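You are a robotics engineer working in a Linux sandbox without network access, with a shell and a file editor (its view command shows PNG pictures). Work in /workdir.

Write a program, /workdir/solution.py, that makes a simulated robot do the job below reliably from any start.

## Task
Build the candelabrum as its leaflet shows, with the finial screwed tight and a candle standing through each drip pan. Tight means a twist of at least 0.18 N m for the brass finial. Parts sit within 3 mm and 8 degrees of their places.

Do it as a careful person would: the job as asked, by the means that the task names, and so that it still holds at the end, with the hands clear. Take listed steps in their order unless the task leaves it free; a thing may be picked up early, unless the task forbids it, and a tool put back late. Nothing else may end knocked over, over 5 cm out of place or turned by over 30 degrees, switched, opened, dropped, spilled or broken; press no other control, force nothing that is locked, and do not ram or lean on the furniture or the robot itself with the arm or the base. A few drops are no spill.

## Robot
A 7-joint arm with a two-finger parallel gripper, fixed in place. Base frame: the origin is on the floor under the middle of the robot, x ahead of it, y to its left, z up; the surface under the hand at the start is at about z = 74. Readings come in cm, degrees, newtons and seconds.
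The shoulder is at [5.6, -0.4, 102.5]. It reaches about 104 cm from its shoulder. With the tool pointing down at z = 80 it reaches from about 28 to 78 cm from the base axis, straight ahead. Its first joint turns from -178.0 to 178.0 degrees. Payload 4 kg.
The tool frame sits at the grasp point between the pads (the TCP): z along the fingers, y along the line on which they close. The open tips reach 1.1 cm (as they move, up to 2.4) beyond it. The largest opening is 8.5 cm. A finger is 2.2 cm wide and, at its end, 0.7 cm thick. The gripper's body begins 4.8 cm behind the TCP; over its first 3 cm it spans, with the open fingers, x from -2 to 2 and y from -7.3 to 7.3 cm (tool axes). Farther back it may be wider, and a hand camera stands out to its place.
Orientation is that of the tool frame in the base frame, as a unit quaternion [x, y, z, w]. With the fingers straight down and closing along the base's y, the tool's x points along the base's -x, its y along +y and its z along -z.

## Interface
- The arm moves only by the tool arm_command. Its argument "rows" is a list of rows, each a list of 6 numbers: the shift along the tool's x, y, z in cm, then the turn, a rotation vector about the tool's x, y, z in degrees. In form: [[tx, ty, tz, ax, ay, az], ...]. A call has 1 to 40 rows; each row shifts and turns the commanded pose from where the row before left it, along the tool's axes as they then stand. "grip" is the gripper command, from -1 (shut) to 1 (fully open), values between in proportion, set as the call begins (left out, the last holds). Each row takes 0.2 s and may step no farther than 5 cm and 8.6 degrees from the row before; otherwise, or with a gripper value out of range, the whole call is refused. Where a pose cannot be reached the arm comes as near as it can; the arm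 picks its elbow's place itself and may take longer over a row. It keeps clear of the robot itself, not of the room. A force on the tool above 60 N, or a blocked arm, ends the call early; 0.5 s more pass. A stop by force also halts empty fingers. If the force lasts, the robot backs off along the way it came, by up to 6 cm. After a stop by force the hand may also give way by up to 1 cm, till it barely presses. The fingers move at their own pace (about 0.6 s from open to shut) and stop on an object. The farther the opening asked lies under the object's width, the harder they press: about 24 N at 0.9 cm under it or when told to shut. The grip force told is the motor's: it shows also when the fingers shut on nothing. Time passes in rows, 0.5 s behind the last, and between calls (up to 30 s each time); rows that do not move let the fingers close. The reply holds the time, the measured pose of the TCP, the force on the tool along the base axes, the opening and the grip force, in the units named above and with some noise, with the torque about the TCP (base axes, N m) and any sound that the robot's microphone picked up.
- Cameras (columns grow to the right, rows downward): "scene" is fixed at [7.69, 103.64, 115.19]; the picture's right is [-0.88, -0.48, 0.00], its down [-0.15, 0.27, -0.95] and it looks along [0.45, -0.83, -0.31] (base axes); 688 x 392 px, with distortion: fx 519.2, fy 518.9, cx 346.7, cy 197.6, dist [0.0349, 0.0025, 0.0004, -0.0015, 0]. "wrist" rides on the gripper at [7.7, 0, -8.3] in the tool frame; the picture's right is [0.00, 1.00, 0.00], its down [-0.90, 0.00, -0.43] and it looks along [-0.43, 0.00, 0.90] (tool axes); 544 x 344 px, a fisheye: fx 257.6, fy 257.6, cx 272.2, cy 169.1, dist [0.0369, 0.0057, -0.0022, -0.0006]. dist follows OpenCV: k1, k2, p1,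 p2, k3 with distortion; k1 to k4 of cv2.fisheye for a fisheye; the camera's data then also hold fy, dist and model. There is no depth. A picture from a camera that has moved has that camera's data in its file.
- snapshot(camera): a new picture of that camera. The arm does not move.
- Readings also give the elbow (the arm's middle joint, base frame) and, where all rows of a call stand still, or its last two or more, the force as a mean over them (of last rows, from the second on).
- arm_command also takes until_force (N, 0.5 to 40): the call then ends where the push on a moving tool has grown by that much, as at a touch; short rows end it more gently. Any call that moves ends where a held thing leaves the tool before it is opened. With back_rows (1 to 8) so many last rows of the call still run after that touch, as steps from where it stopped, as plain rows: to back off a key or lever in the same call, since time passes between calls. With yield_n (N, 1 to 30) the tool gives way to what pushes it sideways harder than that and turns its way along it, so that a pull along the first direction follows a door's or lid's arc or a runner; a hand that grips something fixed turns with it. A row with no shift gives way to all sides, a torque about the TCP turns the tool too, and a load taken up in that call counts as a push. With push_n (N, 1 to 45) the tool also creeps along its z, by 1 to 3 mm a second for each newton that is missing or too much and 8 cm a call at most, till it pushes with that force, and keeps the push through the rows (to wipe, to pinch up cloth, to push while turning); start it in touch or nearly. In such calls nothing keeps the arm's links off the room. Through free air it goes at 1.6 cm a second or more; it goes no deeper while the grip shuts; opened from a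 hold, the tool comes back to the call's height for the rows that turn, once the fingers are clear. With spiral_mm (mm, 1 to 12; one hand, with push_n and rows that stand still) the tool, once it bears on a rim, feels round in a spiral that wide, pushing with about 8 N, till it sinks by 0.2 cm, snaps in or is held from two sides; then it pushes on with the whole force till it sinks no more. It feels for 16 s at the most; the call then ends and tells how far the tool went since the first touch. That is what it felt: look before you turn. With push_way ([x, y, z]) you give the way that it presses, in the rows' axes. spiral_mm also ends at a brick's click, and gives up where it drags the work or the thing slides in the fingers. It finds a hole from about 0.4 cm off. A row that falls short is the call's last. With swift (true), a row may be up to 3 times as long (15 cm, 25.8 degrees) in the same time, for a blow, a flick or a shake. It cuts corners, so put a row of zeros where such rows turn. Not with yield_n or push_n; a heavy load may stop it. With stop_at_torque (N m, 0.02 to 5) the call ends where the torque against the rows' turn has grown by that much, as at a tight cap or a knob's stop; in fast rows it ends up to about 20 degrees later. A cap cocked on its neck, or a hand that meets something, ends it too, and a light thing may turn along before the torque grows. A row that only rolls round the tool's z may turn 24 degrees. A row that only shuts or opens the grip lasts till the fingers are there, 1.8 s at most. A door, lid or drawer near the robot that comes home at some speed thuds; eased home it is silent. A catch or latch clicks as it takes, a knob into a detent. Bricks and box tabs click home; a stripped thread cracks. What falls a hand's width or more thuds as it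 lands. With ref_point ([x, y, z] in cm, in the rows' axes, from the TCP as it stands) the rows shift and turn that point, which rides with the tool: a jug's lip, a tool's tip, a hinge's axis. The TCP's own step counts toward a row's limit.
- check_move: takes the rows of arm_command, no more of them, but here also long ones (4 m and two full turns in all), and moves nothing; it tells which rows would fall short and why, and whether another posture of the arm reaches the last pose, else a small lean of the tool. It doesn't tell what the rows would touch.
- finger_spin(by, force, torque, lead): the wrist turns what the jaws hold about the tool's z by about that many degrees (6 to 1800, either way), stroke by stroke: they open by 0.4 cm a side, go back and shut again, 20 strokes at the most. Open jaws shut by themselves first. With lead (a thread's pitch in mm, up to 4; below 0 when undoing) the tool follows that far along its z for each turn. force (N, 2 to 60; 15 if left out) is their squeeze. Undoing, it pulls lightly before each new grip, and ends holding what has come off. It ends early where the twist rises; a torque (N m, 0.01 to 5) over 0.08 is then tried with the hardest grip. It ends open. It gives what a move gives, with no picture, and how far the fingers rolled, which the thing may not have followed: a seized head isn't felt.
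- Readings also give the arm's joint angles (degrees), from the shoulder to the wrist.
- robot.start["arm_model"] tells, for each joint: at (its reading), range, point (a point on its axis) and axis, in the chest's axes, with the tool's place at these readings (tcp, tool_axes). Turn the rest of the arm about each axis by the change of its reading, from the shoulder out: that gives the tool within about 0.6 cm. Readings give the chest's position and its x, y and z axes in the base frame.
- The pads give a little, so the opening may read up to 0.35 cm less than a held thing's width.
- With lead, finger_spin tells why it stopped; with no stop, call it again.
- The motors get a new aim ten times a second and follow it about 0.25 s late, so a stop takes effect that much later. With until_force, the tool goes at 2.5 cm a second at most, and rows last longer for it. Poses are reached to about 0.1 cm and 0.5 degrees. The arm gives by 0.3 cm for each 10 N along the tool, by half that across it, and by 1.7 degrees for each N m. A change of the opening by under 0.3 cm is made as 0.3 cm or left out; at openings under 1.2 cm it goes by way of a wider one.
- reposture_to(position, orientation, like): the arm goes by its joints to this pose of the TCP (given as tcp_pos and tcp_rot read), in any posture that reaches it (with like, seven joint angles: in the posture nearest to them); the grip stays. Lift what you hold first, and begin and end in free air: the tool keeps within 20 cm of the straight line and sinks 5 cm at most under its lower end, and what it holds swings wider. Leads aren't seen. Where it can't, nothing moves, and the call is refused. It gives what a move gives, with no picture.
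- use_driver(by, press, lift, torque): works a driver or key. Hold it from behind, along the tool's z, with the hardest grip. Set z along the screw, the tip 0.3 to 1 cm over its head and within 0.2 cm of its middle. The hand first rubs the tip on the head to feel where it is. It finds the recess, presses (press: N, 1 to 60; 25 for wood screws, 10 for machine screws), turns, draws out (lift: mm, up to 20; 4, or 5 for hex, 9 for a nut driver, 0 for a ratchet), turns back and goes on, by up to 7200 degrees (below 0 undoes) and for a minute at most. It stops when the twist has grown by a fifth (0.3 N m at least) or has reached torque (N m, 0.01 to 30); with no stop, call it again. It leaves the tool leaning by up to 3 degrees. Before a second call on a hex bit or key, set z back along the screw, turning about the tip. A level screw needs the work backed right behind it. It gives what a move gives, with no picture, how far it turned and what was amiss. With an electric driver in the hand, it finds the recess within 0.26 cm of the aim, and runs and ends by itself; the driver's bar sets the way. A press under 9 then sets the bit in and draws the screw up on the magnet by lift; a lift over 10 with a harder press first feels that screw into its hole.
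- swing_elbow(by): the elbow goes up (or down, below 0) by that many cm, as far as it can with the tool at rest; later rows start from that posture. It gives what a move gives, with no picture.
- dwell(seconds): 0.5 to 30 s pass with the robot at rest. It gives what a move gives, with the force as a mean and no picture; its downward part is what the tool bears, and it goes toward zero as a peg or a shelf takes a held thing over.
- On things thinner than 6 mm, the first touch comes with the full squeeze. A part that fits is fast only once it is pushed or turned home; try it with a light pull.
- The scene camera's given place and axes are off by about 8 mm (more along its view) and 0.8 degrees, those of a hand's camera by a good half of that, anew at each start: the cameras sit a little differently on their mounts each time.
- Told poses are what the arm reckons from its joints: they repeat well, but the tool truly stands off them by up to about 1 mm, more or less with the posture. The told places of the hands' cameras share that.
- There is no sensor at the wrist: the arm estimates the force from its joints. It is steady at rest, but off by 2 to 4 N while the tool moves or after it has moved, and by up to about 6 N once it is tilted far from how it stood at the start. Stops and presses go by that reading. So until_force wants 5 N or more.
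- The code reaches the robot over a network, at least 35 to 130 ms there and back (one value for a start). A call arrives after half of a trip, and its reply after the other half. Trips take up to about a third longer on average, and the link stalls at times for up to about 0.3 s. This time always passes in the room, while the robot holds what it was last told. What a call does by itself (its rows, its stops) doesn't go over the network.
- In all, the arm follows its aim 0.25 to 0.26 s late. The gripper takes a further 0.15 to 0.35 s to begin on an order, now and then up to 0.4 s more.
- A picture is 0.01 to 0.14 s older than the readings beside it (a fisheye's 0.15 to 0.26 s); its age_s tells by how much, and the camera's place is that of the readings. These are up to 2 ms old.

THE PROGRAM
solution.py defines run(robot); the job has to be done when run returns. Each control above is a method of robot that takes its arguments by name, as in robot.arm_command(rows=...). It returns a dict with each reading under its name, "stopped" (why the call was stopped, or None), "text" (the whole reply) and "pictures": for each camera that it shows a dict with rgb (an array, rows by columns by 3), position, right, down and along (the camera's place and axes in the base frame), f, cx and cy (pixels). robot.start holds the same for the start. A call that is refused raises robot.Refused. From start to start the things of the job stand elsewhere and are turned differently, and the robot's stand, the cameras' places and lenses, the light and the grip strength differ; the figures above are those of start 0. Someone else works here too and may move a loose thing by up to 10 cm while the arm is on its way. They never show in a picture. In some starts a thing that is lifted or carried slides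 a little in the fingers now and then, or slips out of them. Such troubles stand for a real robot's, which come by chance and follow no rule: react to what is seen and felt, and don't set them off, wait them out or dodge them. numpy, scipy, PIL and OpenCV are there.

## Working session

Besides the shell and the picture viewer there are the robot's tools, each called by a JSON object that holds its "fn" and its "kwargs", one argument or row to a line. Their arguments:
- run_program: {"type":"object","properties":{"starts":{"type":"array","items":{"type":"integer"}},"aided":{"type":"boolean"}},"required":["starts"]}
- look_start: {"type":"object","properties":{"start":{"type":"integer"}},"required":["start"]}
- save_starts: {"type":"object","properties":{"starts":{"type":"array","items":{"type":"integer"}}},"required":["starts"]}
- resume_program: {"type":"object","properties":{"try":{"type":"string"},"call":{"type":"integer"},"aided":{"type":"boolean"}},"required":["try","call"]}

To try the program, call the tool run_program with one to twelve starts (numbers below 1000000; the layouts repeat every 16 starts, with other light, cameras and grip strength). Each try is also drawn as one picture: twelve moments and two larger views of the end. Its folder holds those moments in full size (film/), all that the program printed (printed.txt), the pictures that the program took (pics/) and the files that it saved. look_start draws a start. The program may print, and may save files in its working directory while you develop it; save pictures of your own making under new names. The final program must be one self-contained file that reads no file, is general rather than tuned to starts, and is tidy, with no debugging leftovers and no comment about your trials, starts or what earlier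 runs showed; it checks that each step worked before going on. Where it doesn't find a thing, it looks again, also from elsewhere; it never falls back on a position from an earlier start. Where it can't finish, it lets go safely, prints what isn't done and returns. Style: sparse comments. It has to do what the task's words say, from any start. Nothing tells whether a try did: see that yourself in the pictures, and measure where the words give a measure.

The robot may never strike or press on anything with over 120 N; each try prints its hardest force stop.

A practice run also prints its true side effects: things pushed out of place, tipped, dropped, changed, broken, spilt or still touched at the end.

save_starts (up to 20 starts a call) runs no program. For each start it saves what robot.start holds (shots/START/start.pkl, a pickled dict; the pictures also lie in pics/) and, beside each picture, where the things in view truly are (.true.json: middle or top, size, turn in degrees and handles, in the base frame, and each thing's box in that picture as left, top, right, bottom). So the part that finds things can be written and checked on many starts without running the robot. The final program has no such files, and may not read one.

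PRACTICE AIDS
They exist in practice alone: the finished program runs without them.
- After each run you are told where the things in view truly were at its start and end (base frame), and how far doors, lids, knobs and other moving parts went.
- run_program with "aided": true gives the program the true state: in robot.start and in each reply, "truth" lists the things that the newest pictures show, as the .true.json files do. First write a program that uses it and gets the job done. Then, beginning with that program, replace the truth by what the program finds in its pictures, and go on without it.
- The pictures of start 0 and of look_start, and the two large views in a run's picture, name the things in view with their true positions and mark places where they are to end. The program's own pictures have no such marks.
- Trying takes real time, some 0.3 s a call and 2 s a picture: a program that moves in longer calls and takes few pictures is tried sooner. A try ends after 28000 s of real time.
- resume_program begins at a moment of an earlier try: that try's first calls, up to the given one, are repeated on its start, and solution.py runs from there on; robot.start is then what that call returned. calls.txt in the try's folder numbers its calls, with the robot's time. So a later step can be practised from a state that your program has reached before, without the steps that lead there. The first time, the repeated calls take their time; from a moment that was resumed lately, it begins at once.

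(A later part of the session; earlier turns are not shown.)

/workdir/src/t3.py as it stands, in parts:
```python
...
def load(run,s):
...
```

```bash
cd /workdir/src && cat p6_job.py hooks.py x1.py show.py dev.py t5.py t6.py
```

```text
# ---------------------------------------------------------------- the job

KIT = {STEM: 1, CROWN: 1, CANDLE: 4, HUB: 1, PAN: 4, ARM: 4, FINIAL: 1}
GOOD = 0.5


class Workplace:
    """What is known of the bench and the things on it, and how to get about and look."""

    def __init__(self, robot):
        self.hand = Hand(robot)
        self.arm = self.hand.kinematics
        self.bench = self.base = self.held = self.hold = None
        self.things = []
        scene = robot.start['pictures']['scene']
        eye, along = np.array(scene['position']), np.array(scene['along'])
        self.middle = eye + along * (TABLE + 8 - eye[2]) / min(along[2], -0.1)

    def members(self, *without):
        return [member for thing in self.things for member in thing.group if member not in without]

    def planner(self, *without):
        tops = [apply(member.pose, member.kind.hull)[:, 2].max() for member in self.members(*without)]
        return Planner(self.arm, Space(self.bench, self.members(*without)), max([TABLE + 19.4, *tops]) + 2.5)

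    @property
    def load(self):
        return [apply(self.hold, self.held.kind.skin[::2])] if self.held else []

    def look(self):
        view = self.hand.look()
        if self.held:
            self.held.pose = view.tool @ self.hold
            view.load = Thing(self.held.kind, self.held.pose)
        return view

    def go(self, target, pace=2.5, **options):
        stopped = self.hand.move(target, pace, **options)
        if stopped:
            raise Trouble(f'the hand was stopped on its way: {stopped}')

    def swing_is_clear(self, planner, start, end):
        places, _, tools = self.arm.forward(np.linspace(start, end, int(np.abs(end - start).max() / 4) + 2))
        opening, load = self.hand.opening, self.load
        for joint_places, tool in zip(places, tools):
            room = min([planner.space.hand(tool, opening), *(planner.space.part(apply(tool, part)) for part in load)])
            if room < 1.5 or lowest(tool, opening, load) < planner.ceiling - 1.5 or planner.space.links(joint_places) < 0:
                return False
            if np.linalg.norm((tool[:3, 3] - self.arm.shoulder)[:2]) < 22:
                return False
        return True

    def travel(self, stations):
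        """Rises over everything and goes to the first station, in a posture that suits the others too."""
        planner = self.planner()
        self.go(planner.above(self.hand.tool, self.hand.opening, self.load))
        start = self.hand.joints
        posture = planner.posture(stations, start)
        ends = self.arm.refine([posture], stations[0]) if posture is not None else []
        if not len(ends):
            raise Trouble('a pose is out of reach')
        for via in detours(self.arm, start, ends[0]):
            way = [start, *via, ends[0]]
            if all(self.swing_is_clear(planner, a, b) for a, b in zip(way, way[1:])):
                for joints in way[1:]:
                    stopped = self.hand.swing(joints)
                    if stopped:
                        raise Trouble(f'the arm was stopped on its way: {stopped}')
                return
        raise Trouble('there is no clear way to a pose')

    def lookout(self, turned, out, height, pitch, roll=0):
        way = heading(bearing(self.middle - self.arm.shoulder) + turned)
        axes = axes_from(way * np.sin(np.radians(pitch)) - UP * np.cos(np.radians(pitch)), way)
        return pose(self.arm.shoulder * [1, 1, 0] + way * out + UP * (TABLE + height), axes) @ turn(z=roll)

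    def view_from(self, tools):
        views = []
        for tool in tools:
            try:
                self.travel([tool])
            except Trouble:
                continue
            views.append(self.look())
        return views

    def views_of(self, point, rolls=(0, 70, -70)):
        """Close views of a place from several sides."""
        planner, tools = self.planner(), []
        opening, load = self.hand.opening, self.load
        way = bearing(point - self.arm.shoulder)
        for roll in rolls:
            options = []
            for pitch, swing in itertools.product((0, 12, 24, 36, 48), (0, -15, 15)):
                aside = heading(way + roll * 0.5 + swing)
                frame = pose(axes=axes_from(aside * np.sin(np.radians(pitch)) - UP * np.cos(np.radians(pitch)), aside)) @ turn(z=-roll * 0.5)
                ray = frame[:3, :3] @ CAMERA[:3, :3] @ (0, -0.1, 1)
                rise = planner.ceiling + 0.5 - lowest(frame, opening, load) + apply(frame, CAMERA[:3, 3])[2] - point[2]
                tool = pose(point + ray * rise / ray[2] - apply(frame, CAMERA[:3, 3])) @ frame
                if planner.space.hand(tool, opening) > 2.5:
                    options.append((self.arm.postures(tool)[1].min() + abs(swing) / 15 + abs(pitch - 12 - abs(roll) / 5) / 20, tool))
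            tools += [tool for cost, tool in sorted(options, key=lambda option: option[0])[:1] if np.isfinite(cost)]
        return self.view_from(tools)

    def survey(self):
        self.bench = Bench.unknown()
        self.hand.grip(8.5)
        inner = [self.lookout(turned, 40, 32, 15) for turned in (-52, -26, 0, 26, 52)]
        outer = [self.lookout(turned, 62, 33, 35) for turned in (42, 21, 0, -21, -42)]
        order = 1 if np.cross(self.middle - self.arm.shoulder, self.hand.tool[:3, 3] - self.arm.shoulder)[2] < 0 else -1
        views = self.view_from(inner[::order] + outer[::order])
        self.hand.wood = np.median([view.wood for view in views], axis=0)
        for view in views:
            view.wood = self.hand.wood
        self.bench = Bench(views, self.middle)
        self.base = find(BASE, views, [], self.bench, self.middle, 50)[0]
        self.things = [self.base]
        fit([loosen(self.base)], views, calibrate=self.hand.lens)
        self.hand.lens.masks.clear()
        for kind, count in KIT.items():
            found = find(kind, views, self.things, self.bench, self.base.centre, 62, count)[:count]
            self.things += [find_rack(found, views, self.things)] if kind is CANDLE else found
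        self.bench.survey_clutter(self.things)
        views += self.views_of(self.base.centre + 4 * UP)
        fit([loosen(thing, 0.3) for thing in self.things], views, reaches=(3, 2, 2), calibrate=self.hand.lens)
        self.hand.lens.masks.clear()


def detours(arm, start, end):
    """Ways round, as joint angles to pass: none first, then ever higher ones."""
    yield []
    for lean in (12, 25, 40):
        lift = np.array([0, lean, 0, 0.3 * lean, 0, 0, 0])
        yield [(start + end) / 2 - lift]
        yield [start - lift * [0, np.sign(start[1]), 0, 1, 0, 0, 0], end - lift]


class Job(Workplace):
    def plan(self, things, goals):
        plans = []
        for thing in things:
            planner = self.planner(thing)
            plans += [planner.best(thing, goal, {}) for goal in goals]
        plans = [plan for plan in plans if plan]
        return min(plans, key=lambda plan: plan.cost) if plans else None

    def refit(self, thing, view, slack=0.5, reaches=(6, 4, 2.5, 2)):
        fit([loosen(thing, slack)], [view], self.things, reaches)
        return quality(thing)

    def refit_held(self, view):
        held = self.held
        load, view.load = view.load, None
        held.allow([0.3, 0.1, 0.3, 1.5, 6, 2], view.tool[:3, :3], apply(held.pose, GRIPS[held.kind][0]))
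        fit([held], [view], self.things, (7, 4, 2.5, 2))
        self.hold = inverse(view.tool) @ held.pose
        load.pose, view.load = held.pose, load
        return quality(held)

    def pick(self, plan):
        hand, thing = self.hand, plan.thing
        centre, width = GRIPS[thing.kind]
        planner = self.planner(thing)
        tool = thing.pose @ inverse(plan.hold)
        before = tool @ shift(z=-plan.back)
        self.travel([planner.above(before, plan.opening), before, tool])
        hand.grip(plan.opening)
        self.refit(thing, self.look())
        self.go(thing.pose @ inverse(plan.hold) @ shift(z=-plan.back))
        self.refit(thing, self.look(), 0.2)
        tool = thing.pose @ inverse(plan.hold)
        self.go(tool @ shift(z=-plan.back * 0.7))
        self.go(tool, 0.5, until_force=8)
        hand.grip(0)
        if abs(hand.opening - width) > 0.6:
            raise Trouble(f'the fingers missed the {thing.kind.name}')
        self.hold = inverse(hand.tool) @ thing.pose
        self.hold[1, 3] -= apply(self.hold, centre)[1]
        self.held = thing
        for owner in self.things:
            owner.riders = [rider for rider in owner.riders if rider is not thing]
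        self.things = [other for other in self.things if other is not thing]
        for station in lift_path(hand.tool, plan.back, thing.kind)[1:]:
            self.go(station, 0.8)

    def aim(self, goal, height, near):
        """The tool pose that holds the part so high over its place, turned as little from near as its symmetry allows."""
        place = goal.place
        spin = bearing((inverse(place) @ near)[:3, 0])
        if goal.kind.fold:
            spin = round(spin * goal.kind.fold / 360) * 360 / goal.kind.fold
        return raised(place @ turn(z=spin), height) @ inverse(self.hold)

    def bring(self, plan):
        goal, hand = plan.goal, self.hand
        entry = self.aim(goal, goal.slide + 1.2, plan.place)
        self.travel([self.planner().above(entry, hand.opening, self.load), entry, self.aim(goal, 0, plan.place)])
        for height in (goal.slide + 1.2, goal.slide + 0.5):
            view = self.look()
            self.refit_held(view)
            if goal.host:
                self.refit(self.base, view, 0.3)
            self.go(self.aim(goal, height, self.held.pose), 1.5 if height > goal.slide + 1 else 0.4)

    def let_go(self, place, owner=None):
        hand, thing = self.hand, self.held
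        hand.grip(GRIPS[thing.kind][1] + 1.2)
        thing.pose, self.held, self.hold = place, None, None
        (owner.riders if owner else self.things).append(thing)
        self.go(hand.tool @ shift(z=-5), 1.0)


# ================================================================ DEV HOOKS
import pickle, time, copyreg, traceback, sys
np.set_printoptions(precision=2, suppress=True, linewidth=200)
KINDS = {k.name: k for k in (BASE, STEM, HUB, ARM, CROWN, FINIAL, PAN, CANDLE, RACK)}
DEV = dict(calls=0, views=[], log=None, robot=None, nview=0)
def log(*a):
    if DEV['log'] is None: DEV['log'] = open('log.txt', 'w', buffering=1)
    print('[%d|%.0f]' % (DEV['calls'], time.process_time()), *a, file=DEV['log'])
class _P(pickle.Pickler):
    def persistent_id(self, o):
        if isinstance(o, Kind): return ('kind', o.name)
        if isinstance(o, Shape):
            for k in KINDS.values():
                if k.shape is o: return ('shape', k.name)
        if isinstance(o, Spy): return ('robot', '')
        if isinstance(o, Edges): return ('none', '')
        if isinstance(o, View) and self.light: return ('none', '')
        if type(o).__name__ in CLASSES and isinstance(o, type): return None
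        if isinstance(o, type) and o.__name__ in CLASSES: return ('class', o.__name__)
CLASSES = ('Job', 'Hand', 'Thing', 'Lens', 'View', 'Bench', 'Kinematics', 'Goal', 'Plan')
class _U(pickle.Unpickler):
    def persistent_load(self, p):
        return {'kind': lambda: KINDS[p[1]], 'shape': lambda: KINDS[p[1]].shape, 'robot': lambda: DEV['robot'], 'none': lambda: None, 'class': lambda: globals()[p[1]]}[p[0]]()
def dump(o, name, light=True):
    with open(name, 'wb') as f:
        p = _P(f); p.light = light; p.dump(o)
def undump(name):
    return _U(open(name, 'rb')).load()
def _lens_state(self):
    return {k: v for k, v in self.__dict__.items() if k not in ('rays', 'masks')}
def _lens_set(self, s):
    self.__init__(dict(f=s['focal'][0], fy=s['focal'][1], cx=s['centre'][0], cy=s['centre'][1], dist=s['dist'], model='fisheye' if s['fisheye'] else '', rgb=np.zeros(tuple(s['size'][::-1]) + (1,), np.uint8)))
    self.error = s['error']
Lens.__getstate__, Lens.__setstate__ = _lens_state, _lens_set
View.__getstate__ = lambda self: {**self.__dict__, 'maps': {}}
Hand.__getstate__ = lambda self: {**self.__dict__, 'reading': {k: v for k, v in self.reading.items() if k != 'pictures'}}
class Spy:
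    def __init__(self, robot):
        self.r, self.start, self.Refused = robot, robot.start, robot.Refused
    def __getattr__(self, name):
        def call(**a):
            try: r = getattr(self.r, name)(**a)
            except self.Refused as e:
                log('REFUSED', name, e); raise
            DEV['calls'] += 1
            if name == 'snapshot':
                DEV['truth'] = r.get('truth'); return r
            b = {k: (len(v) if k == 'rows' else v) for k, v in a.items() if k not in ('position', 'orientation', 'like')}
            if name != 'dwell' or a['seconds'] > 0.5:
                log('   ', name[:6], b, 't%.0f' % r['time'], np.array(r['tcp_pos']), 'F', np.array(r['force']), 'M', np.array(r['wrist_torque']), 'o', r['opening'], 'g', r['grasp_force'], r['stopped'] or '',
                    '|'.join(l for l in r['text'].split('\n') if l.split(':')[0] not in ('time', 'tcp_pos', 'tcp_rot', 'force', 'wrist_torque', 'opening', 'grasp_force', 'joint angles', 'elbow', 'chest position', 'chest axes') and not l.startswith('joints allow'))[:400],
                    np.round(r['joint angles']) if name == 'reposture_to' else '')
            return r
        return call
def wrap(cls, name, show=None):
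    f = getattr(cls, name)
    def g(self, *a, **k):
        if show is None: log('>', name, *[getattr(getattr(x, 'kind', None), 'name', '') for x in a])
        r = f(self, *a, **k)
        if show: show(self, r, *a, **k)
        return r
    setattr(cls, name, g)
def describe(p):
    if p is None: return 'None'
    T = p.thing.pose @ inverse(p.hold); U = p.place @ inverse(p.hold)
    return '%s at %s tilt %.0f cost %.1f (%.0f/%.0f, o%.1f, b%d)' % (p.thing.kind.name, p.thing.centre, p.thing.tilt, p.cost, angle_between(T[:3, 2], -UP) * np.sign(T[2, 0] + 1e-6), angle_between(U[:3, 2], -UP) * np.sign(U[2, 0] + 1e-6), p.opening - GRIPS[p.thing.kind][1], p.back)
def flush_view(job):
    if DEV.get('view') is not None:
        v = DEV['view']
        dump((v, [(m.kind, m.pose) for m in job.members()] + ([(job.held.kind, v.load.pose)] if job.held and v.load else []), DEV.get('truth')), 'view_%03d.pkl' % DEV['nview'], light=False)
def _look(job, v):
    DEV['nview'] += 1; DEV['view'] = v; log('  look', DEV['nview']); flush_view(job)
wrap(Workplace, 'look', _look)
wrap(Job, 'plan', lambda job, p, *a: log('PLAN', describe(p)))
def _refit(job, q, thing, *a, **k):
    log('  refit', thing.kind.name, 'q %.2f' % q, thing.pose[:3, 3], 'yaw %.1f tilt %.1f' % (bearing(thing.pose[:3, 0]), thing.tilt)); flush_view(job)
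wrap(Job, 'refit', _refit)
def _refit_held(job, q, view):
    log('  held q %.2f' % q, 'grip pt', apply(job.hold, GRIPS[job.held.kind][0]), 'axis', job.hold[:3, 2], 'x', job.hold[:3, 0], 'world', job.held.pose[:3, 3], 'tilt %.1f' % job.held.tilt); flush_view(job)
wrap(Job, 'refit_held', _refit_held)
def checkpoint(job, *extra):
    log('CHECKPOINT', DEV['calls']); dump((job, extra), 'state_%d.pkl' % DEV['calls'])
def resume(robot, path):
    job, extra = undump(path); job.hand.reading = robot.start
    DEV['calls'] = int(path.split('_')[-1][:-4])
    return job, extra
def list_things(job):
    for t in job.things: log('  thing', t.kind.name, t.centre, 'tilt %.0f' % t.tilt, 'q %.2f' % getattr(t, 'quality', 0))
    log('  lens', job.hand.lens.error[:3, 3], rotation_between(np.eye(4), job.hand.lens.error))
def run(robot):
    robot = DEV['robot'] = Spy(robot)
    try:
        job = Job(robot); job.survey(); list_things(job); checkpoint(job)
        hand = job.hand
        for kind, z, slide in ((STEM, 4.3, 15.1), (HUB, 10.9, 8.5)):
            goal = Goal(kind, shift(z=z), slide, job.base)
            plan = job.plan([t for t in job.things if t.kind is kind], [goal])
            job.pick(plan); job.bring(plan); checkpoint(job, plan)
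            near = job.held.pose
            for h, pace in ((slide - 1, .1), (slide - 3, .1), (0.5, .4), (-0.5, .1)):
                st = hand.move(job.aim(goal, h, near), pace, until_force=6)
                log('height', (hand.tool @ job.hold)[2, 3] - goal.place[2, 3], st)
                if st: break
            view = job.look(); job.refit_held(view); job.refit(job.base, view, .3)
            if (hand.tool @ job.hold)[2, 3] - goal.place[2, 3] > 0.6: return
            job.let_go(job.aim(goal, 0, near) @ job.hold, job.base)
            job.refit(job.base, job.look(), .3); checkpoint(job)
    except Exception:
        log(traceback.format_exc()); print(traceback.format_exc()[-600:])
import sys,importlib.util,numpy as np,cv2
sys.path.insert(0,'/workdir/src')
from mont import mont
src=open('/workdir/src/lib.py').read()+open('/workdir/src/hooks.py').read()
exec(compile(src,'lib','exec'))
exec(open('/workdir/src/dev.py').read().split('np.set_printoptions(precision=2,suppress=True,linewidth=160)')[1])
def getview(run,n):
    v,th,truth=undump(f'/workdir/runs/{run}/view_{n:03d}.pkl'); things=[Thing(k,p) for k,p in th]
    load=v.load; v.load=None
    return v,things,truth
if __name__=='__main__':
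    scale=float(sys.argv[1]); cols=int(sys.argv[2]); ims=[]; labels=[]
    for a in sys.argv[3:]:
        run,ns=a.split(':')
        for n in map(int,ns.split(',')):
            v,things,_=getview(run,n); ims.append(overlay(v,things,scale) if things else cv2.resize(v.rgb[:,:,::-1],None,fx=scale,fy=scale)); labels.append(f'{run}:{n}')
    mont(ims,cols,'/workdir/v/a.png',labels)
import sys,pickle,time; sys.path.insert(0,'/workdir/src')
from lib import *
from mont import mont
np.set_printoptions(precision=2,suppress=True,linewidth=160)
def overlay(view,things,scale=3,crop=None,others=()):
    im=cv2.resize(view.rgb[:,:,::-1],None,fx=scale,fy=scale,interpolation=cv2.INTER_CUBIC); im=np.uint8(255*(im/255.)**.8)
    allp=[]; things=[m for t in things for m in t.group]
    for t in things:
        e=Edges(t,view,[o for o in [*things,*others] if o is not t],2); r=e.residuals(); allp.append(e.pixels)
        for p,w,x in zip(e.pixels,e.weight,r):
            cv2.circle(im,tuple(np.int32(((p+.5)*scale-.5)*16)),int(7*scale),(0,255,0) if abs(x)<.8 and w>0 else (0,0,255),-1,cv2.LINE_AA,4)
    if crop:
        p=allp[0]
        if len(p)==0: return np.zeros((crop,crop,3),np.uint8)
        c=(p.min(0)+p.max(0))/2*scale; r=int((p.max(0)-p.min(0)).max()*scale/2)+12
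        im=cv2.resize(cv2.getRectSubPix(im,(2*r,2*r),tuple(map(float,c))),(crop,crop),interpolation=cv2.INTER_AREA)
    return im
from t3 import *
for s in map(int,sys.argv[1:]):
    views,known,bench,tr=load('005',s)
    known+=find(ARM,views,known,bench,known[0].centre,60,4)[:4]
    known+=find(FINIAL,views,known,bench,known[0].centre,60,1)[:1]
    bench.survey_clutter(known)
    K=Kinematics(pickle.load(open(f'../shots/{s}/start.pkl','rb')))
    base=known[0]; B=base.pose
    rack=[k for k in known if k.kind is RACK][0]; known+=rack.riders; rack.riders=[]
    arms=[B@turn(z=a)@shift(SOCKET,0,14.1) for a in (0,90,180,270)]
    steps=[(STEM,[B@shift(z=4.3)],15.1),(HUB,[B@shift(z=10.9)],8.5),(ARM,arms,2.25),(CROWN,[B@shift(z=14.1)],5.3),(FINIAL,[pose((35,0,74))],0),(PAN,[a@shift(CUP,0,3.15) for a in arms],.7),(CANDLE,[a@shift(CUP,0,1.4) for a in arms],3.9)]
    print('start',s)
    for kind,goals,slide in steps:
        for g in goals:
            t0=time.time(); res=[]
            for th in [k for k in known if k.kind is kind]:
                P=Planner(K,Space(bench,[m for k in known for m in k.group if m is not th]),96)
                res.append((P.best(th,Goal(kind,g,slide),{}),th))
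            def d(p):
                if p is None: return 'None'
                T=p.thing.pose@inverse(p.hold); U=p.place@inverse(p.hold)
                return '%.1f(%.0f/%.0f,o%.1f,b%d)'%(p.cost,angle_between(T[:3,2],-UP)*np.sign(T[2,0]+1e-6),angle_between(U[:3,2],-UP)*np.sign(U[2,0]+1e-6),p.opening-GRIPS[kind][1],p.back)
            print(' ',kind.name,'%.1fs'%(time.time()-t0),[d(p) for p,_ in res])
            p,th=min(res,key=lambda r:r[0].cost if r[0] else 99); known.remove(th); th.pose=g if kind is not FINIAL else B@shift(z=18.1); base.riders.append(th)
from show import *
for run in sys.argv[1:]:
    views=[getview(run,n)[0] for n in range(1,14)]
    lens=views[0].lens
    w=np.median([v.wood for v in views],0)
    for v in views: v.lens=lens; v.wood=w
    lens.error=np.eye(4)
    mid=np.mean([v.eye for v in views],0); bench=Bench(views[:10],mid)
    base=find(BASE,views[:10],[],bench,mid,50)[0]; P=base.pose; print(run,P[:3,3],base.quality)
    for vs in (views[:10],views):
      for reaches in ((6,4,2.5,2),(12,9,6,4,2.5,2)):
        for dz in (-1.5,0,1.5):
            lens.error=shift(z=dz); base.pose=P; t0=time.time()
            a=fit([loosen(base)],vs,reaches=reaches,calibrate=lens)
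            print(len(vs),reaches[0],dz,np.round(a,2),lens.error[:3,3],rotation_between(np.eye(4),lens.error),base.pose[:3,3],'%.1f'%(time.time()-t0))
```

View /workdir/start0/pics/000_scene.png

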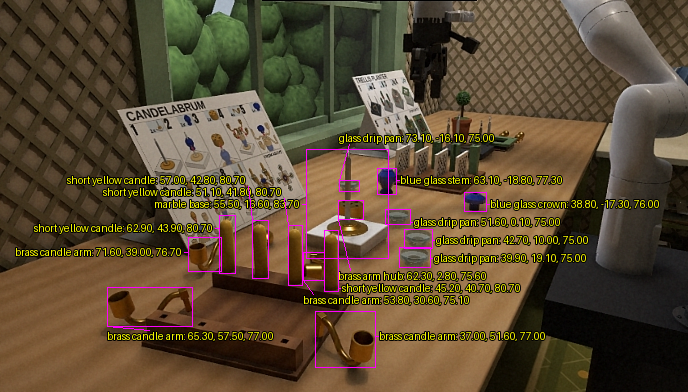

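View /workdir/start0/pics/000_wrist.png

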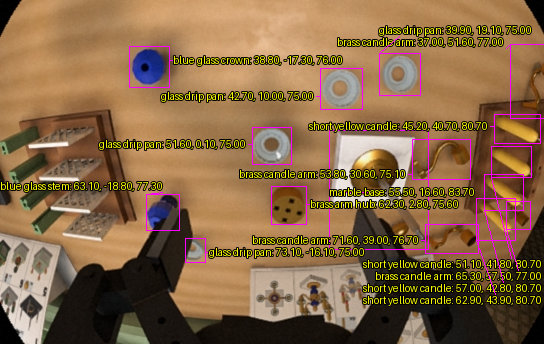

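```bash
cd /workdir && python -c "
import pickle,numpy as np
s=pickle.load(open('shots/0/start.pkl','rb'))
print(s.keys()); print(s['arm_model']['range']); print(s['text'][:1500])
" ; grep -v 'look' runs/006_start12/log.txt | tail -25 | cut -c1-260; cat src/t3.py; cat src/mont.py
```

```text
dict_keys(['stopped', 'text', 'time', 'tcp_pos', 'tcp_rot', 'force', 'wrist_torque', 'opening', 'grasp_force', 'joint angles', 'elbow', 'chest position', 'chest axes', 'pictures', 'arm_model'])
[[-175.0, 175.0], [-126.0, 126.0], [-175.0, 175.0], [2.0, 145.0], [-175.0, 175.0], [-117.0, 117.0], [-175.0, 175.0]]
time: 0.0
tcp_pos: [46.02, 0.1, 102.84]
tcp_rot: [0.001, 1.0, 0.0, 0.001]
force: [0.0, 0.0, 0.0]
wrist_torque: [0.0, 0.0, 0.0]
opening: 8.53
grasp_force: 0.0
joint angles: [-47.9, 48.8, -98.5, 92.3, 48.4, 94.8, 130.4]
elbow: [26.0, -24.01, 130.73]
chest position: [0.01, 0.0, 102.47]
chest axes: [[1.0, 0.0, 0.0], [0.0, 1.0, 0.0], [0.0, 0.0, 1.0]]
[60|18]     repost {} t98 [ 56.87 -50.44  97.74] F [-0.1  2.6  0.9] M [ 0.24  0.25 -0.23] o 8.53 g 0.1   [-43.  35.   0. 104. -12. -20.   8.]
[61|18]     arm_co {'rows': 2, 'grip': 0.5411764705882354} t100 [ 56.88 -50.43  97.75] F [0.  1.8 1.3] M [ 0.28  0.25 -0.16] o 6.6 g 0.2  mean force: [0.12, 1.94, 1.22] 
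[63|18]   refit stem q 0.70 [ 59.96 -54.02  74.  ] yaw -4.1 tilt 0.0
[64|18]     arm_co {'rows': 7} t104 [ 56.64 -50.22  81.13] F [-0.3  1.2 -0.1] M [ 0.13  0.27 -0.05] o 6.63 g 0.0   
[66|18]   refit stem q 0.80 [ 59.96 -54.    73.98] yaw -4.1 tilt 0.0
[67|18]     arm_co {'rows': 1} t106 [ 57.56 -51.22  80.27] F [-0.3  1.4 -0.7] M [ 0.15  0.17 -0.15] o 6.63 g 0.0   
[68|18]     arm_co {'rows': 7, 'until_force': 8} t108 [ 59.51 -53.59  78.58] F [-0.6  1.6  1.7] M [ 0.22  0.55 -0.09] o 6.6 g 0.2   
[69|18]     arm_co {'rows': 2, 'grip': -1.0} t110 [ 59.56 -53.49  78.61] F [0.3 0.9 0.9] M [ 0.18  0.48 -0.14] o 4.93 g 43.4  mean force: [0.25, 1.15, 1.23] 
[70|18]     arm_co {'rows': 2, 'grip': -1.0} t111 [ 59.56 -53.49  78.61] F [0.4 0.9 1. ] M [ 0.2   0.51 -0.15] o 4.93 g 43.7  mean force: [0.49, 0.83, 1.03] 
[71|18]     arm_co {'rows': 2} t112 [ 59.57 -53.5   80.02] F [-0.4  1.4 -2.9] M [ 0.13  0.2  -0.22] o 4.93 g 43.4   
[72|18]     arm_co {'rows': 9} t113 [ 59.56 -53.54  89.31] F [-0.9  1.3  0.3] M [ 0.26  0.21 -0.27] o 3.88 g 0.0 stopped in row 5: the held thing left the tool; the commanded pose is now the measured one stopped in row 5: the held thing left the tool; the comm
[72|18] Traceback (most recent call last):
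  File "solution.py", line 1535, in run
    job.pick(plan); job.bring(plan); checkpoint(job, plan)
                    ~~~~~~~~~^^^^^^
  File "solution.py", line 1422, in bring
    self.travel([self.planner().above(entry, hand.opening, self.load), entry, self.aim(goal, 0, plan.place)])
    ~~~~~~~~~~~^^^^^^^^^^^^^^^^^^^^^^^^^^^^^^^^^^^^^^^^^^^^^^^^^^^^^^^^^^^^^^^^^^^^^^^^^^^^^^^^^^^^^^^^^^^^^^
  File "solution.py", line 1281, in travel
    self.go(planner.above(self.hand.tool, self.hand.opening, self.load))
    ~~~~~~~^^^^^^^^^^^^^^^^^^^^^^^^^^^^^^^^^^^^^^^^^^^^^^^^^^^^^^^^^^^^^
  File "solution.py", line 1265, in go
    raise Trouble(f'the hand was stopped on its way: {stopped}')
<run_path>.Trouble: the hand was stopped on its way: stopped in row 5: the held thing left the tool; the commanded pose is now the measured one

from dev import *
def load(run,s):
    L=pickle.load(open(f'/workdir/runs/{run}_start{s}/log.pkl','rb'))
    lens=Lens(L[1][2]['pictures']['wrist'])
    views=[View(r['pictures'][c],lens,8.5) for t,c,r,_ in L[1:] if c=='wrist']
    w=np.median([v.wood for v in views],0)
    for v in views: v.wood=w
    tr={(t['name'],tuple(t['centre'])):t for _,_,r,_ in L for t in r['truth']}
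    known=[]; mid=np.mean([v.eye for v in views],0)
    bench=Bench(views,mid)
    base=find(BASE,views,known,bench,mid,45)[0]; known=[base]
    fit([loosen(base)],views,calibrate=lens); lens.masks.clear()
    for kind,n in ((STEM,1),(CROWN,1),(CANDLE,4),(HUB,1),(PAN,4)):
        f=find(kind,views,known,bench,base.centre,60,n)
        known+=[find_rack(f[:4],views,known)] if kind is CANDLE else f[:n]
    return views,known,bench,tr
if __name__=='__main__':
  ims=[]
  for s in (9,12):
    views,known,bench,tr=load('005',s)
    f=find(ARM,views,known,bench,known[0].centre,60,4)
    ev=Evidence(views,'brass',known)
    for k,t in tr.items():
        if 'candle arm' not in k[0]: continue
        c=np.array(k[1]); b=min(f,key=lambda b:np.linalg.norm(apply(b.pose,ARM.shape.middle)-c))
        if b.quality>.6: continue
        for i in ev.best_views(c,3):
            v=views[i]; p=v.project(c); r=int(9*257/np.linalg.norm(c-v.eye))
            im=overlay(v,[b],3); ims.append(cv2.resize(cv2.getRectSubPix(im,(6*r,6*r),tuple(p*3)),(260,260)))
            ims.append(cv2.resize(cv2.getRectSubPix(np.uint8(255*np.dstack([ev.maps[i][...,0],ev.maps[i][...,0],ev.maps[i][...,0]+.3*(1-ev.maps[i][...,1])]).clip(0,1)),(2*r,2*r),tuple(p)),(260,260)))
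  mont(ims,6,'/workdir/v/a.png')
import cv2,numpy as np,sys,pickle
def mont(ims,cols,out,labels=None):
    h=max(i.shape[0] for i in ims); w=max(i.shape[1] for i in ims)
    rows=(len(ims)+cols-1)//cols; M=np.zeros((rows*h,cols*w,3),np.uint8)
    for k,i in enumerate(ims):
        i=np.ascontiguousarray(i).copy()
        if i.ndim==2: i=cv2.cvtColor(i,cv2.COLOR_GRAY2BGR)
        cv2.putText(i,str(labels[k] if labels else k),(3,16),0,0.55,(0,255,255),1)
        M[k//cols*h:k//cols*h+i.shape[0],k%cols*w:k%cols*w+i.shape[1]]=i
    cv2.imwrite(out,M)
```

```bash
cd /workdir && grep -v 'look' runs/006_start0/log.txt | tail -60 | cut -c1-230; python - <<'E'
import json,glob
for s in range(16):
    f=glob.glob(f'/workdir/shots/{s}/pics/*scene*.true.json')[0]
    d=json.load(open(f))
    if s==0: print(d if isinstance(d,dict) and len(str(d))<600 else str(d)[:900])
E
```

```text
[67|16]     arm_co {'rows': 1} t96 [ 59.85 -17.79  80.9 ] F [-1.4  0.5  0.4] M [ 0.12  0.09 -0.06] o 6.59 g 0.1   
[68|16]     arm_co {'rows': 8, 'until_force': 8} t98 [ 62.48 -18.69  78.73] F [-0.1  1.3 -2.5] M [-0.17  0.05 -0.02] o 6.59 g 0.0   
[69|16]     arm_co {'rows': 2, 'grip': -1.0} t100 [ 62.53 -18.63  78.71] F [-0.7  1.1 -2.3] M [-0.13 -0.02 -0.11] o 4.91 g 23.6  mean force: [-0.8, 1.12, -2.3] 
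[70|16]     arm_co {'rows': 2, 'grip': -1.0} t101 [ 62.53 -18.63  78.71] F [-0.6  1.1 -2.2] M [-0.14 -0.01 -0.11] o 4.91 g 23.5  mean force: [-0.64, 1.09, -2.23] 
[71|16]     arm_co {'rows': 2} t102 [ 62.44 -18.61  80.23] F [-2.2  1.5 -5.4] M [-0.02 -0.19 -0.16] o 4.91 g 23.7   
[72|16]     arm_co {'rows': 9} t104 [ 62.51 -18.46 100.65] F [ 1.3  0.8 -3.7] M [ 0.26  0.25 -0.15] o 4.91 g 23.8   
[73|16]     repost {} t108 [ 72.11   8.27 105.72] F [ 2.  -1.3 -1.5] M [0.1  0.31 0.09] o 4.91 g 23.8   [ -7.  30.   7.  95.  96. -48. -58.]
[74|16]     repost {} t111 [ 55.6   16.08 100.64] F [ 2.9 -1.4 -3.6] M [0.2  0.32 0.24] o 4.91 g 23.8   [ -6.  41.   2.  74. 134. -90. -56.]
[76|17]   held q 0.80 grip pt [-0.03  0.02  0.68] axis [ 0.76 -0.   -0.65] x [ 0.62 -0.25  0.74] world [55.48 16.57 95.89] tilt 0.2
[76|17]   refit marble base q 0.00 [55.52 16.57 74.  ] yaw 90.0 tilt 0.0
[77|17]     arm_co {'rows': 1} t113 [55.61 16.1  99.33] F [-0.3  1.1 -1.5] M [-0.24 -0.19 -0.11] o 4.91 g 23.5   
[79|17]   held q 0.79 grip pt [-0.04  0.02  0.69] axis [ 0.76 -0.   -0.65] x [ 0.62 -0.25  0.74] world [55.51 16.57 94.49] tilt 0.4
[79|17]   refit marble base q 0.00 [55.52 16.57 74.  ] yaw 90.0 tilt 0.0
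[80|17]     arm_co {'rows': 2} t115 [55.68 16.13 98.51] F [ 1.1  1.5 -2. ] M [-0.13  0.17 -0.06] o 4.91 g 23.9   
[80|17] CHECKPOINT 80
[81|17]     arm_co {'rows': 15, 'until_force': 6} t119 [55.72 16.1  97.15] F [-0.2 -1.2  0.2] M [-0.16 -0.06 -0.25] o 4.91 g 24.4   
[81|17] height 14.176321803111776 None
[82|17]     arm_co {'rows': 21, 'until_force': 6} t123 [55.74 16.03 95.05] F [-0.1 -0.4 -0.6] M [-0.07 -0.07 -0.19] o 4.91 g 24.1   
[82|17] height 12.074779571629492 None
[83|17]     arm_co {'rows': 29, 'until_force': 6} t130 [55.66 16.1  83.55] F [-2.1  0.2 -0.7] M [-0.12 -0.2  -0.37] o 4.91 g 23.7   
[83|17] height 0.5739775538934424 None
[84|17]     arm_co {'rows': 11, 'until_force': 6} t132 [55.71 16.05 83.13] F [-1.4 -0.1  2.4] M [-0.19 -0.16 -0.3 ] o 4.91 g 23.8 stopped in row 8: the force on the tool changed by as much as was asked; the commanded pose now lies
[84|17] height 0.1547744232759669 stopped in row 8: the force on the tool changed by as much as was asked; the commanded pose now lies on the row's line, as far along as the tool got
[86|17]   held q 0.77 grip pt [-0.06  0.01  0.73] axis [ 0.76  0.   -0.65] x [ 0.63 -0.25  0.73] world [55.54 16.61 78.31] tilt 0.7
[86|17]   refit marble base q 0.77 [55.55 16.49 73.98] yaw 90.0 tilt 0.0
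[87|17]     arm_co {'rows': 2, 'grip': 0.44705882352941195} t134 [55.71 16.05 83.13] F [-1.3 -0.1  2.1] M [-0.19 -0.18 -0.29] o 6.21 g 0.0  mean force: [-1.31, -0.04, 2.06] 
[88|17]     arm_co {'rows': 6} t136 [56.66 12.34 86.43] F [-1.1  0.7 -1.6] M [-0.01 -0.03 -0.29] o 6.21 g 0.1   
[90|17]   refit marble base q 0.81 [55.57 16.56 73.99] yaw 90.0 tilt 0.0
[90|17] CHECKPOINT 90
[90|19] PLAN hub at [62.27  2.83 75.58] tilt 0 cost 2.2 (40/40, o1.6, b5)
[91|19]     arm_co {'rows': 5} t141 [56.66 12.39 97.9 ] F [ 2.  -1.1 -0.9] M [-0.05  0.27 -0.06] o 6.21 g 0.0   
[92|19]     repost {} t144 [63.81 -0.79 97.75] F [-2.   3.5  0.7] M [-0.45 -0.21 -0.2 ] o 6.21 g 0.1   [ -15.   62.    4.   30.  145. -113.  -56.]
[93|19]     arm_co {'rows': 2, 'grip': 0.7411764705882353} t145 [63.81 -0.78 97.75] F [-2.   3.5  0.7] M [-0.46 -0.21 -0.2 ] o 7.4 g 0.0  mean force: [-2.05, 3.52, 0.71] 
[95|19]   refit hub q 0.31 [62.28  2.81 74.  ] yaw 8.5 tilt 0.0
[96|19]     arm_co {'rows': 7} t148 [63.98 -0.74 80.63] F [-0.9 -0.7 -0.4] M [ 0.08 -0.18 -0.16] o 7.4 g 0.1   
[98|19]   refit hub q 0.58 [62.31  2.74 73.99] yaw 7.2 tilt 0.0
[99|19]     arm_co {'rows': 1} t150 [63.41  0.06 79.39] F [-0.8  0.  -1.2] M [-0.11  0.   -0.1 ] o 7.4 g 0.0   
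[100|19]     arm_co {'rows': 7, 'until_force': 8} t152 [62.52  2.2  76.64] F [-1.8 -0.2  0.3] M [-0.14 -0.11 -0.35] o 7.4 g 0.1   
[101|19]     arm_co {'rows': 2, 'grip': -1.0} t154 [62.52  2.15 76.63] F [-3.2 -0.6  0.8] M [-0.12 -0.29 -0.5 ] o 5.81 g 23.9  mean force: [-2.74, -0.47, 0.55] 
[102|19]     arm_co {'rows': 2, 'grip': -1.0} t155 [62.52  2.16 76.63] F [-3.1 -0.5  0.8] M [-0.12 -0.29 -0.49] o 5.81 g 23.6  mean force: [-3.17, -0.56, 0.86] 
[103|19]     arm_co {'rows': 2} t157 [62.59  2.13 78.22] F [-0.7 -0.8 -4.6] M [ 0.11  0.15 -0.28] o 5.81 g 23.9   
[104|19]     arm_co {'rows': 9} t160 [62.51  2.06 98.57] F [-2.3  0.  -5.7] M [ 0.13 -0.15 -0.36] o 5.81 g 24.2   
[105|19]     repost {} t164 [ 89.46  24.51 110.65] F [-1.1  1.6 -5.3] M [ 0.18  0.13 -0.42] o 5.81 g 23.9   [  5.  51.   3.  50. 109. -43. -79.]
[105|19] REFUSED reposture_to it found no way there; nothing moved
[105|19] Traceback (most recent call last):
  File "solution.py", line 1535, in run
    job.pick(plan); job.bring(plan); checkpoint(job, plan)
                    ~~~~~~~~~^^^^^^
  File "solution.py", line 1422, in bring
    self.travel([self.planner().above(entry, hand.opening, self.load), entry, self.aim(goal, 0, plan.place)])
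    ~~~~~~~~~~~^^^^^^^^^^^^^^^^^^^^^^^^^^^^^^^^^^^^^^^^^^^^^^^^^^^^^^^^^^^^^^^^^^^^^^^^^^^^^^^^^^^^^^^^^^^^^^
  File "solution.py", line 1291, in travel
    stopped = self.hand.swing(joints)
  File "solution.py", line 978, in swing
    stopped = self.do('reposture_to', position=tool[:3, 3].tolist(), like=joints.tolist(),
                      orientation=Rotation.from_matrix(tool[:3, :3]).as_quat().tolist())
  File "solution.py", line 941, in do
    raise Trouble(f'{control} was refused: {refusal}') from None
<run_path>.Trouble: reposture_to was refused: it found no way there; nothing moved

{'time_s': 0.0, 'things': [{'name': 'marble base', 'centre': [55.5, 16.6, 83.7], 'size': [12.5, 12.5, 19.4], 'yaw': -90.0, 'tilt': 0, 'foot_top_z': [74.0, 93.4], 'box': [306, 149, 388, 258]}, {'name': 'blue glass stem', 'centre': [63.1, -18.8, 77.3], 'size': [5.0, 5.0, 6.6], 'yaw': 125.0, 'tilt': 0, 'foot_top_z': [74.0, 80.6], 'box': [377, 168, 396, 194]}, {'name': 'brass arm hub', 'centre': [62.3, 2.8, 75.6], 'size': [5.8, 5.8, 3.2], 'yaw': -15.0, 'tilt': 0, 'foot_top_z': [74.0, 77.2], 'box': [338, 200, 363, 219]}, {'name': 'blue glass crown', 'centre': [38.8, -17.3, 76.0], 'size': [5.2, 5.2, 4.0], 'yaw': -26.0, 'tilt': 0, 'foot_top_z': [74.0, 78.0], 'box': [464, 192, 486, 211]}, {'name': 'brass candle arm', 'centre': [53.8, 30.6, 75.1], 'size': [10.3, 2.9, 6.1], 'yaw': 133.0, 'tilt': 84, 'foot_top_z': [72.9, 77.3], 'box': [303, 252, 324, 280]}, {'name': 'glass drip pan', 'centre': [51.
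```

```bash
cd /workdir && cat > solution.py <<'E'
import numpy as np
def run(robot):
    def c(rows):
        r=robot.check_move(rows=rows); print({k:v for k,v in r.items() if k!='pictures'})
    c([[0,0,5,0,0,0],[0,0,0,0,0,-100]])
    c([[0,0,5,0,0,0],[0,0,0,0,0,150],[0,0,2,0,0,0]])
    c([[-60,0,0,0,0,0],[0,0,2,0,0,0]])
    for k in range(5):
        r=robot.arm_command(rows=[[0,0,0,0,0,-6]]*8); print(r['time'],r['joint angles'],r['elbow'])
    r=robot.arm_command(rows=[[0,0,0,0,0,20]]*8); print(r['time'],r['joint angles'],r['elbow'])
    r=robot.arm_command(rows=[[0,0,0,0,0,20]]*8); print(r['time'],r['joint angles'],r['elbow'],r['text'][-400:])
E
```

```text
(no output)
```

{"fn": "run_program", "kwargs": {
  "starts": [0],
  "aided": true
}}

```text
start 0: the program ran to its end; ended at 11 s after 10 calls; force stops 0; side effects: none; picture: runs/007_start0/film.png
truly, at the start (base frame, cm): marble base middle [55.5, 16.6, 83.7], turned -90.0 degrees; blue glass stem middle [63.1, -18.8, 77.3], turned 125.0 degrees; brass arm hub middle [62.3, 2.8, 75.6], turned -15.0 degrees; blue glass crown middle [38.8, -17.3, 76.0], turned -26.0 degrees; brass candle arm middle [53.8, 30.6, 75.1], turned 133.0 degrees; glass drip pan middle [51.6, 0.1, 75.0], turned 146.0 degrees; short yellow candle middle [45.2, 40.7, 80.7], turned -80.0 degrees; brass candle arm middle [37.0, 51.6, 77.0], turned 159.0 degrees; glass drip pan middle [39.9, 19.1, 75.0], turned 4.0 degrees; short yellow candle middle [51.1, 41.8, 80.7], turned -80.0 degrees; brass candle arm middle [65.3, 57.5, 77.0], turned 53.0 degrees; glass drip pan middle [42.7, 10.0, 75.0], turned 31.0 degrees; short yellow candle middle [57.0, 42.8, 80.7], turned -80.0 degrees; brass candle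 arm middle [71.6, 39.0, 76.7], turned 104.0 degrees; glass drip pan middle [73.1, -16.1, 75.0], turned 117.0 degrees; short yellow candle middle [62.9, 43.9, 80.7], turned -80.0 degrees
truly, at the end (base frame, cm): marble base middle [55.5, 16.6, 83.7], turned -90.0 degrees; blue glass stem middle [63.1, -18.8, 77.3], turned 125.0 degrees; brass arm hub middle [62.3, 2.8, 75.6], turned -15.0 degrees; blue glass crown middle [38.8, -17.3, 76.0], turned -26.0 degrees; brass candle arm middle [53.8, 30.6, 75.1], turned 133.0 degrees; glass drip pan middle [51.6, 0.1, 75.0], turned 146.0 degrees; short yellow candle middle [45.2, 40.7, 80.7], turned -80.0 degrees; brass candle arm middle [37.0, 51.6, 77.0], turned 159.0 degrees; glass drip pan middle [39.9, 19.1, 75.0], turned 4.0 degrees; short yellow candle middle [51.1, 41.8, 80.7], turned -80.0 degrees; brass candle arm middle [65.3, 57.5, 77.0], turned 53.0 degrees; glass drip pan middle [42.7, 10.0, 75.0], turned 31.0 degrees; short yellow candle middle [57.0, 42.8, 80.7], turned -80.0 degrees; brass candle arm middle [71.6, 39.0, 76.7], turned 104.0 degrees; glass drip pan middle [73.1, -16.1, 75.0], turned 117.0 degrees; short yellow candle middle [62.9, 43.9, 80.7], turned -80.0 degrees
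], 'yaw': 133.0, 'tilt': 84, 'foot_top_z': [72.9, 77.3]}, {'name': 'glass drip pan', 'centre': [51.6, 0.1, 75.0], 'size': [5.6, 5.6, 2.1], 'yaw': 146.0, 'tilt': 0, 'foot_top_z': [74.0, 76.1]}, {'name': 'short yellow candle', 'centre': [45.2, 40.7, 80.7], 'size': [2.1, 2.1, 11.0], 'yaw': -80.0, 'tilt': 0, 'foot_top_z': [75.2, 86.2]}, {'name': 'brass candle arm', 'centre': [37.0, 51.6, 77.0], 'size': [10.3, 2.9, 6.1], 'yaw': 159.0, 'tilt': 11, 'foot_top_z': [73.0, 81.0]}, {'name': 'glass drip pan', 'centre': [39.9, 19.1, 75.0], 'size': [5.6, 5.6, 2.1], 'yaw': 4.0, 'tilt': 0, 'foot_top_z': [74.0, 76.1]}, {'name': 'short yellow candle', 'centre': [51.1, 41.8, 80.7], 'size': [2.1, 2.1, 11.0], 'yaw': -80.0, 'tilt': 0, 'foot_top_z': [75.2, 86.2]}, {'name': 'brass candle arm', 'centre': [65.3, 57.5, 77.0], 'size': [10.3, 2.9, 6.1], 'yaw': 53.0, 'tilt': 11, 'foot_top_z': [73.0, 81.0]}, {'name': 'glass drip pan', 'centre': [42.7, 10.0, 75.0], 'size': [5.6, 5.6, 2.1], 'yaw': 31.0, 'tilt': 0, 'foot_top_z': [74.0, 76.1]}, {'name': 'short yellow candle', 'centre': [57.0, 42.8, 80.7], 'size': [2.1, 2.1, 11.0], 'yaw': -80.0, 'tilt': 0, 'foot_top_z': [75.2, 86.2]}, {'name': 'brass candle arm', 'centre': [71.6, 39.0, 76.7], 'size': [10.3, 2.9, 6.1], 'yaw': 104.0, 'tilt': 4, 'foot_top_z': [73.3, 80.1]}, {'name': 'glass drip pan', 'centre': [73.1, -16.1, 75.0], 'size': [5.6, 5.6, 2.1], 'yaw': 117.0, 'tilt': 0, 'foot_top_z': [74.0, 76.1]}, {'name': 'short yellow candle', 'centre': [62.9, 43.9, 80.7], 'size': [2.1, 2.1, 11.0], 'yaw': -80.0, 'tilt': 0, 'foot_top_z': [75.2, 86.2]}]}
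2.3 [-44.9, 57.4, -108.4, 92.3, 55.5, 103.9, 170.9] [29.88, -25.8, 125.6]
3.5 [-38.6, 68.3, -121.6, 93.2, 63.7, 117.4, 175.2] [35.4, -25.49, 118.6]
4.2 [-38.5, 68.2, -121.5, 93.3, 63.6, 117.5, 175.5] [35.5, -25.4, 118.59]
5.0 [-38.6, 68.2, -121.5, 93.4, 63.5, 117.4, 175.4] [35.5, -25.4, 118.59]
5.7 [-38.5, 68.1, -121.5, 93.4, 63.4, 117.3, 175.3] [35.5, -25.31, 118.59]
8.2 [-11.4, 14.0, -14.9, 94.6, 3.8, 71.5, 78.9] [15.71, -2.51, 143.3]
10.9 [55.6, 41.3, 99.2, 97.1, -41.4, 90.2, -30.8] [23.0, 22.59, 133.71] _pos: [45.69, 0.44, 102.69]
tcp_rot: [0.784, -0.62, 0.005, -0.006]
force: [2.4, 0.3, 0.3]
wrist_torque: [0.18, 0.54, 0.21]
opening: 8.53
grasp_force: 0.1
joint angles: [55.6, 41.3, 99.2, 97.1, -41.4, 90.2, -30.8]
elbow: [23.0, 22.59, 133.71]
joints allow a turn about the tool's z of: [160.0, -240.0]
chest position: [0.01, 0.0, 102.47]
chest axes: [[1.0, 0.0, 0.0], [0.0, 1.0, 0.0], [0.0, 0.0, 1.0]]
```

```bash
cd /workdir && python - <<'E'
import re
for l in open('runs/007_start0/printed.txt').read().split('\n')[:3]:
    print(l.split("'truth'")[0][:900]); print()
E
cat runs/007_start0/calls.txt | cut -c1-200
```

```text
{'stopped': None, 'text': 'would fall short: row 2 (row 2: joint 6, 7 at its end (1 is at the shoulder); short by 0.1 cm and 34.0 degrees; another posture of the arm reaches the last pose)', 'would fall short': 'row 2 (row 2: joint 6, 7 at its end (1 is at the shoulder); short by 0.1 cm and 34.0 degrees; another posture of the arm reaches the last pose)', 

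{'stopped': None, 'text': 'every row is in reach', 'every row is in reach': '', 

{'stopped': None, 'text': 'would fall short: row 1, 2 (row 1: joint 7 at its end (1 is at the shoulder); short by 33.6 cm and 0.0 degrees; no clear posture reaches the last pose from here)', 'would fall short': 'row 1, 2 (row 1: joint 7 at its end (1 is at the shoulder); short by 33.6 cm and 0.0 degrees; no clear posture reaches the last pose from here)', 

1 0.1 s check_move
2 0.1 s check_move
3 0.1 s check_move
4 2.3 s arm_command
5 3.5 s arm_command
6 4.2 s arm_command
7 5.0 s arm_command
8 5.7 s arm_command
9 8.2 s arm_command
10 10.9 s arm_command
```

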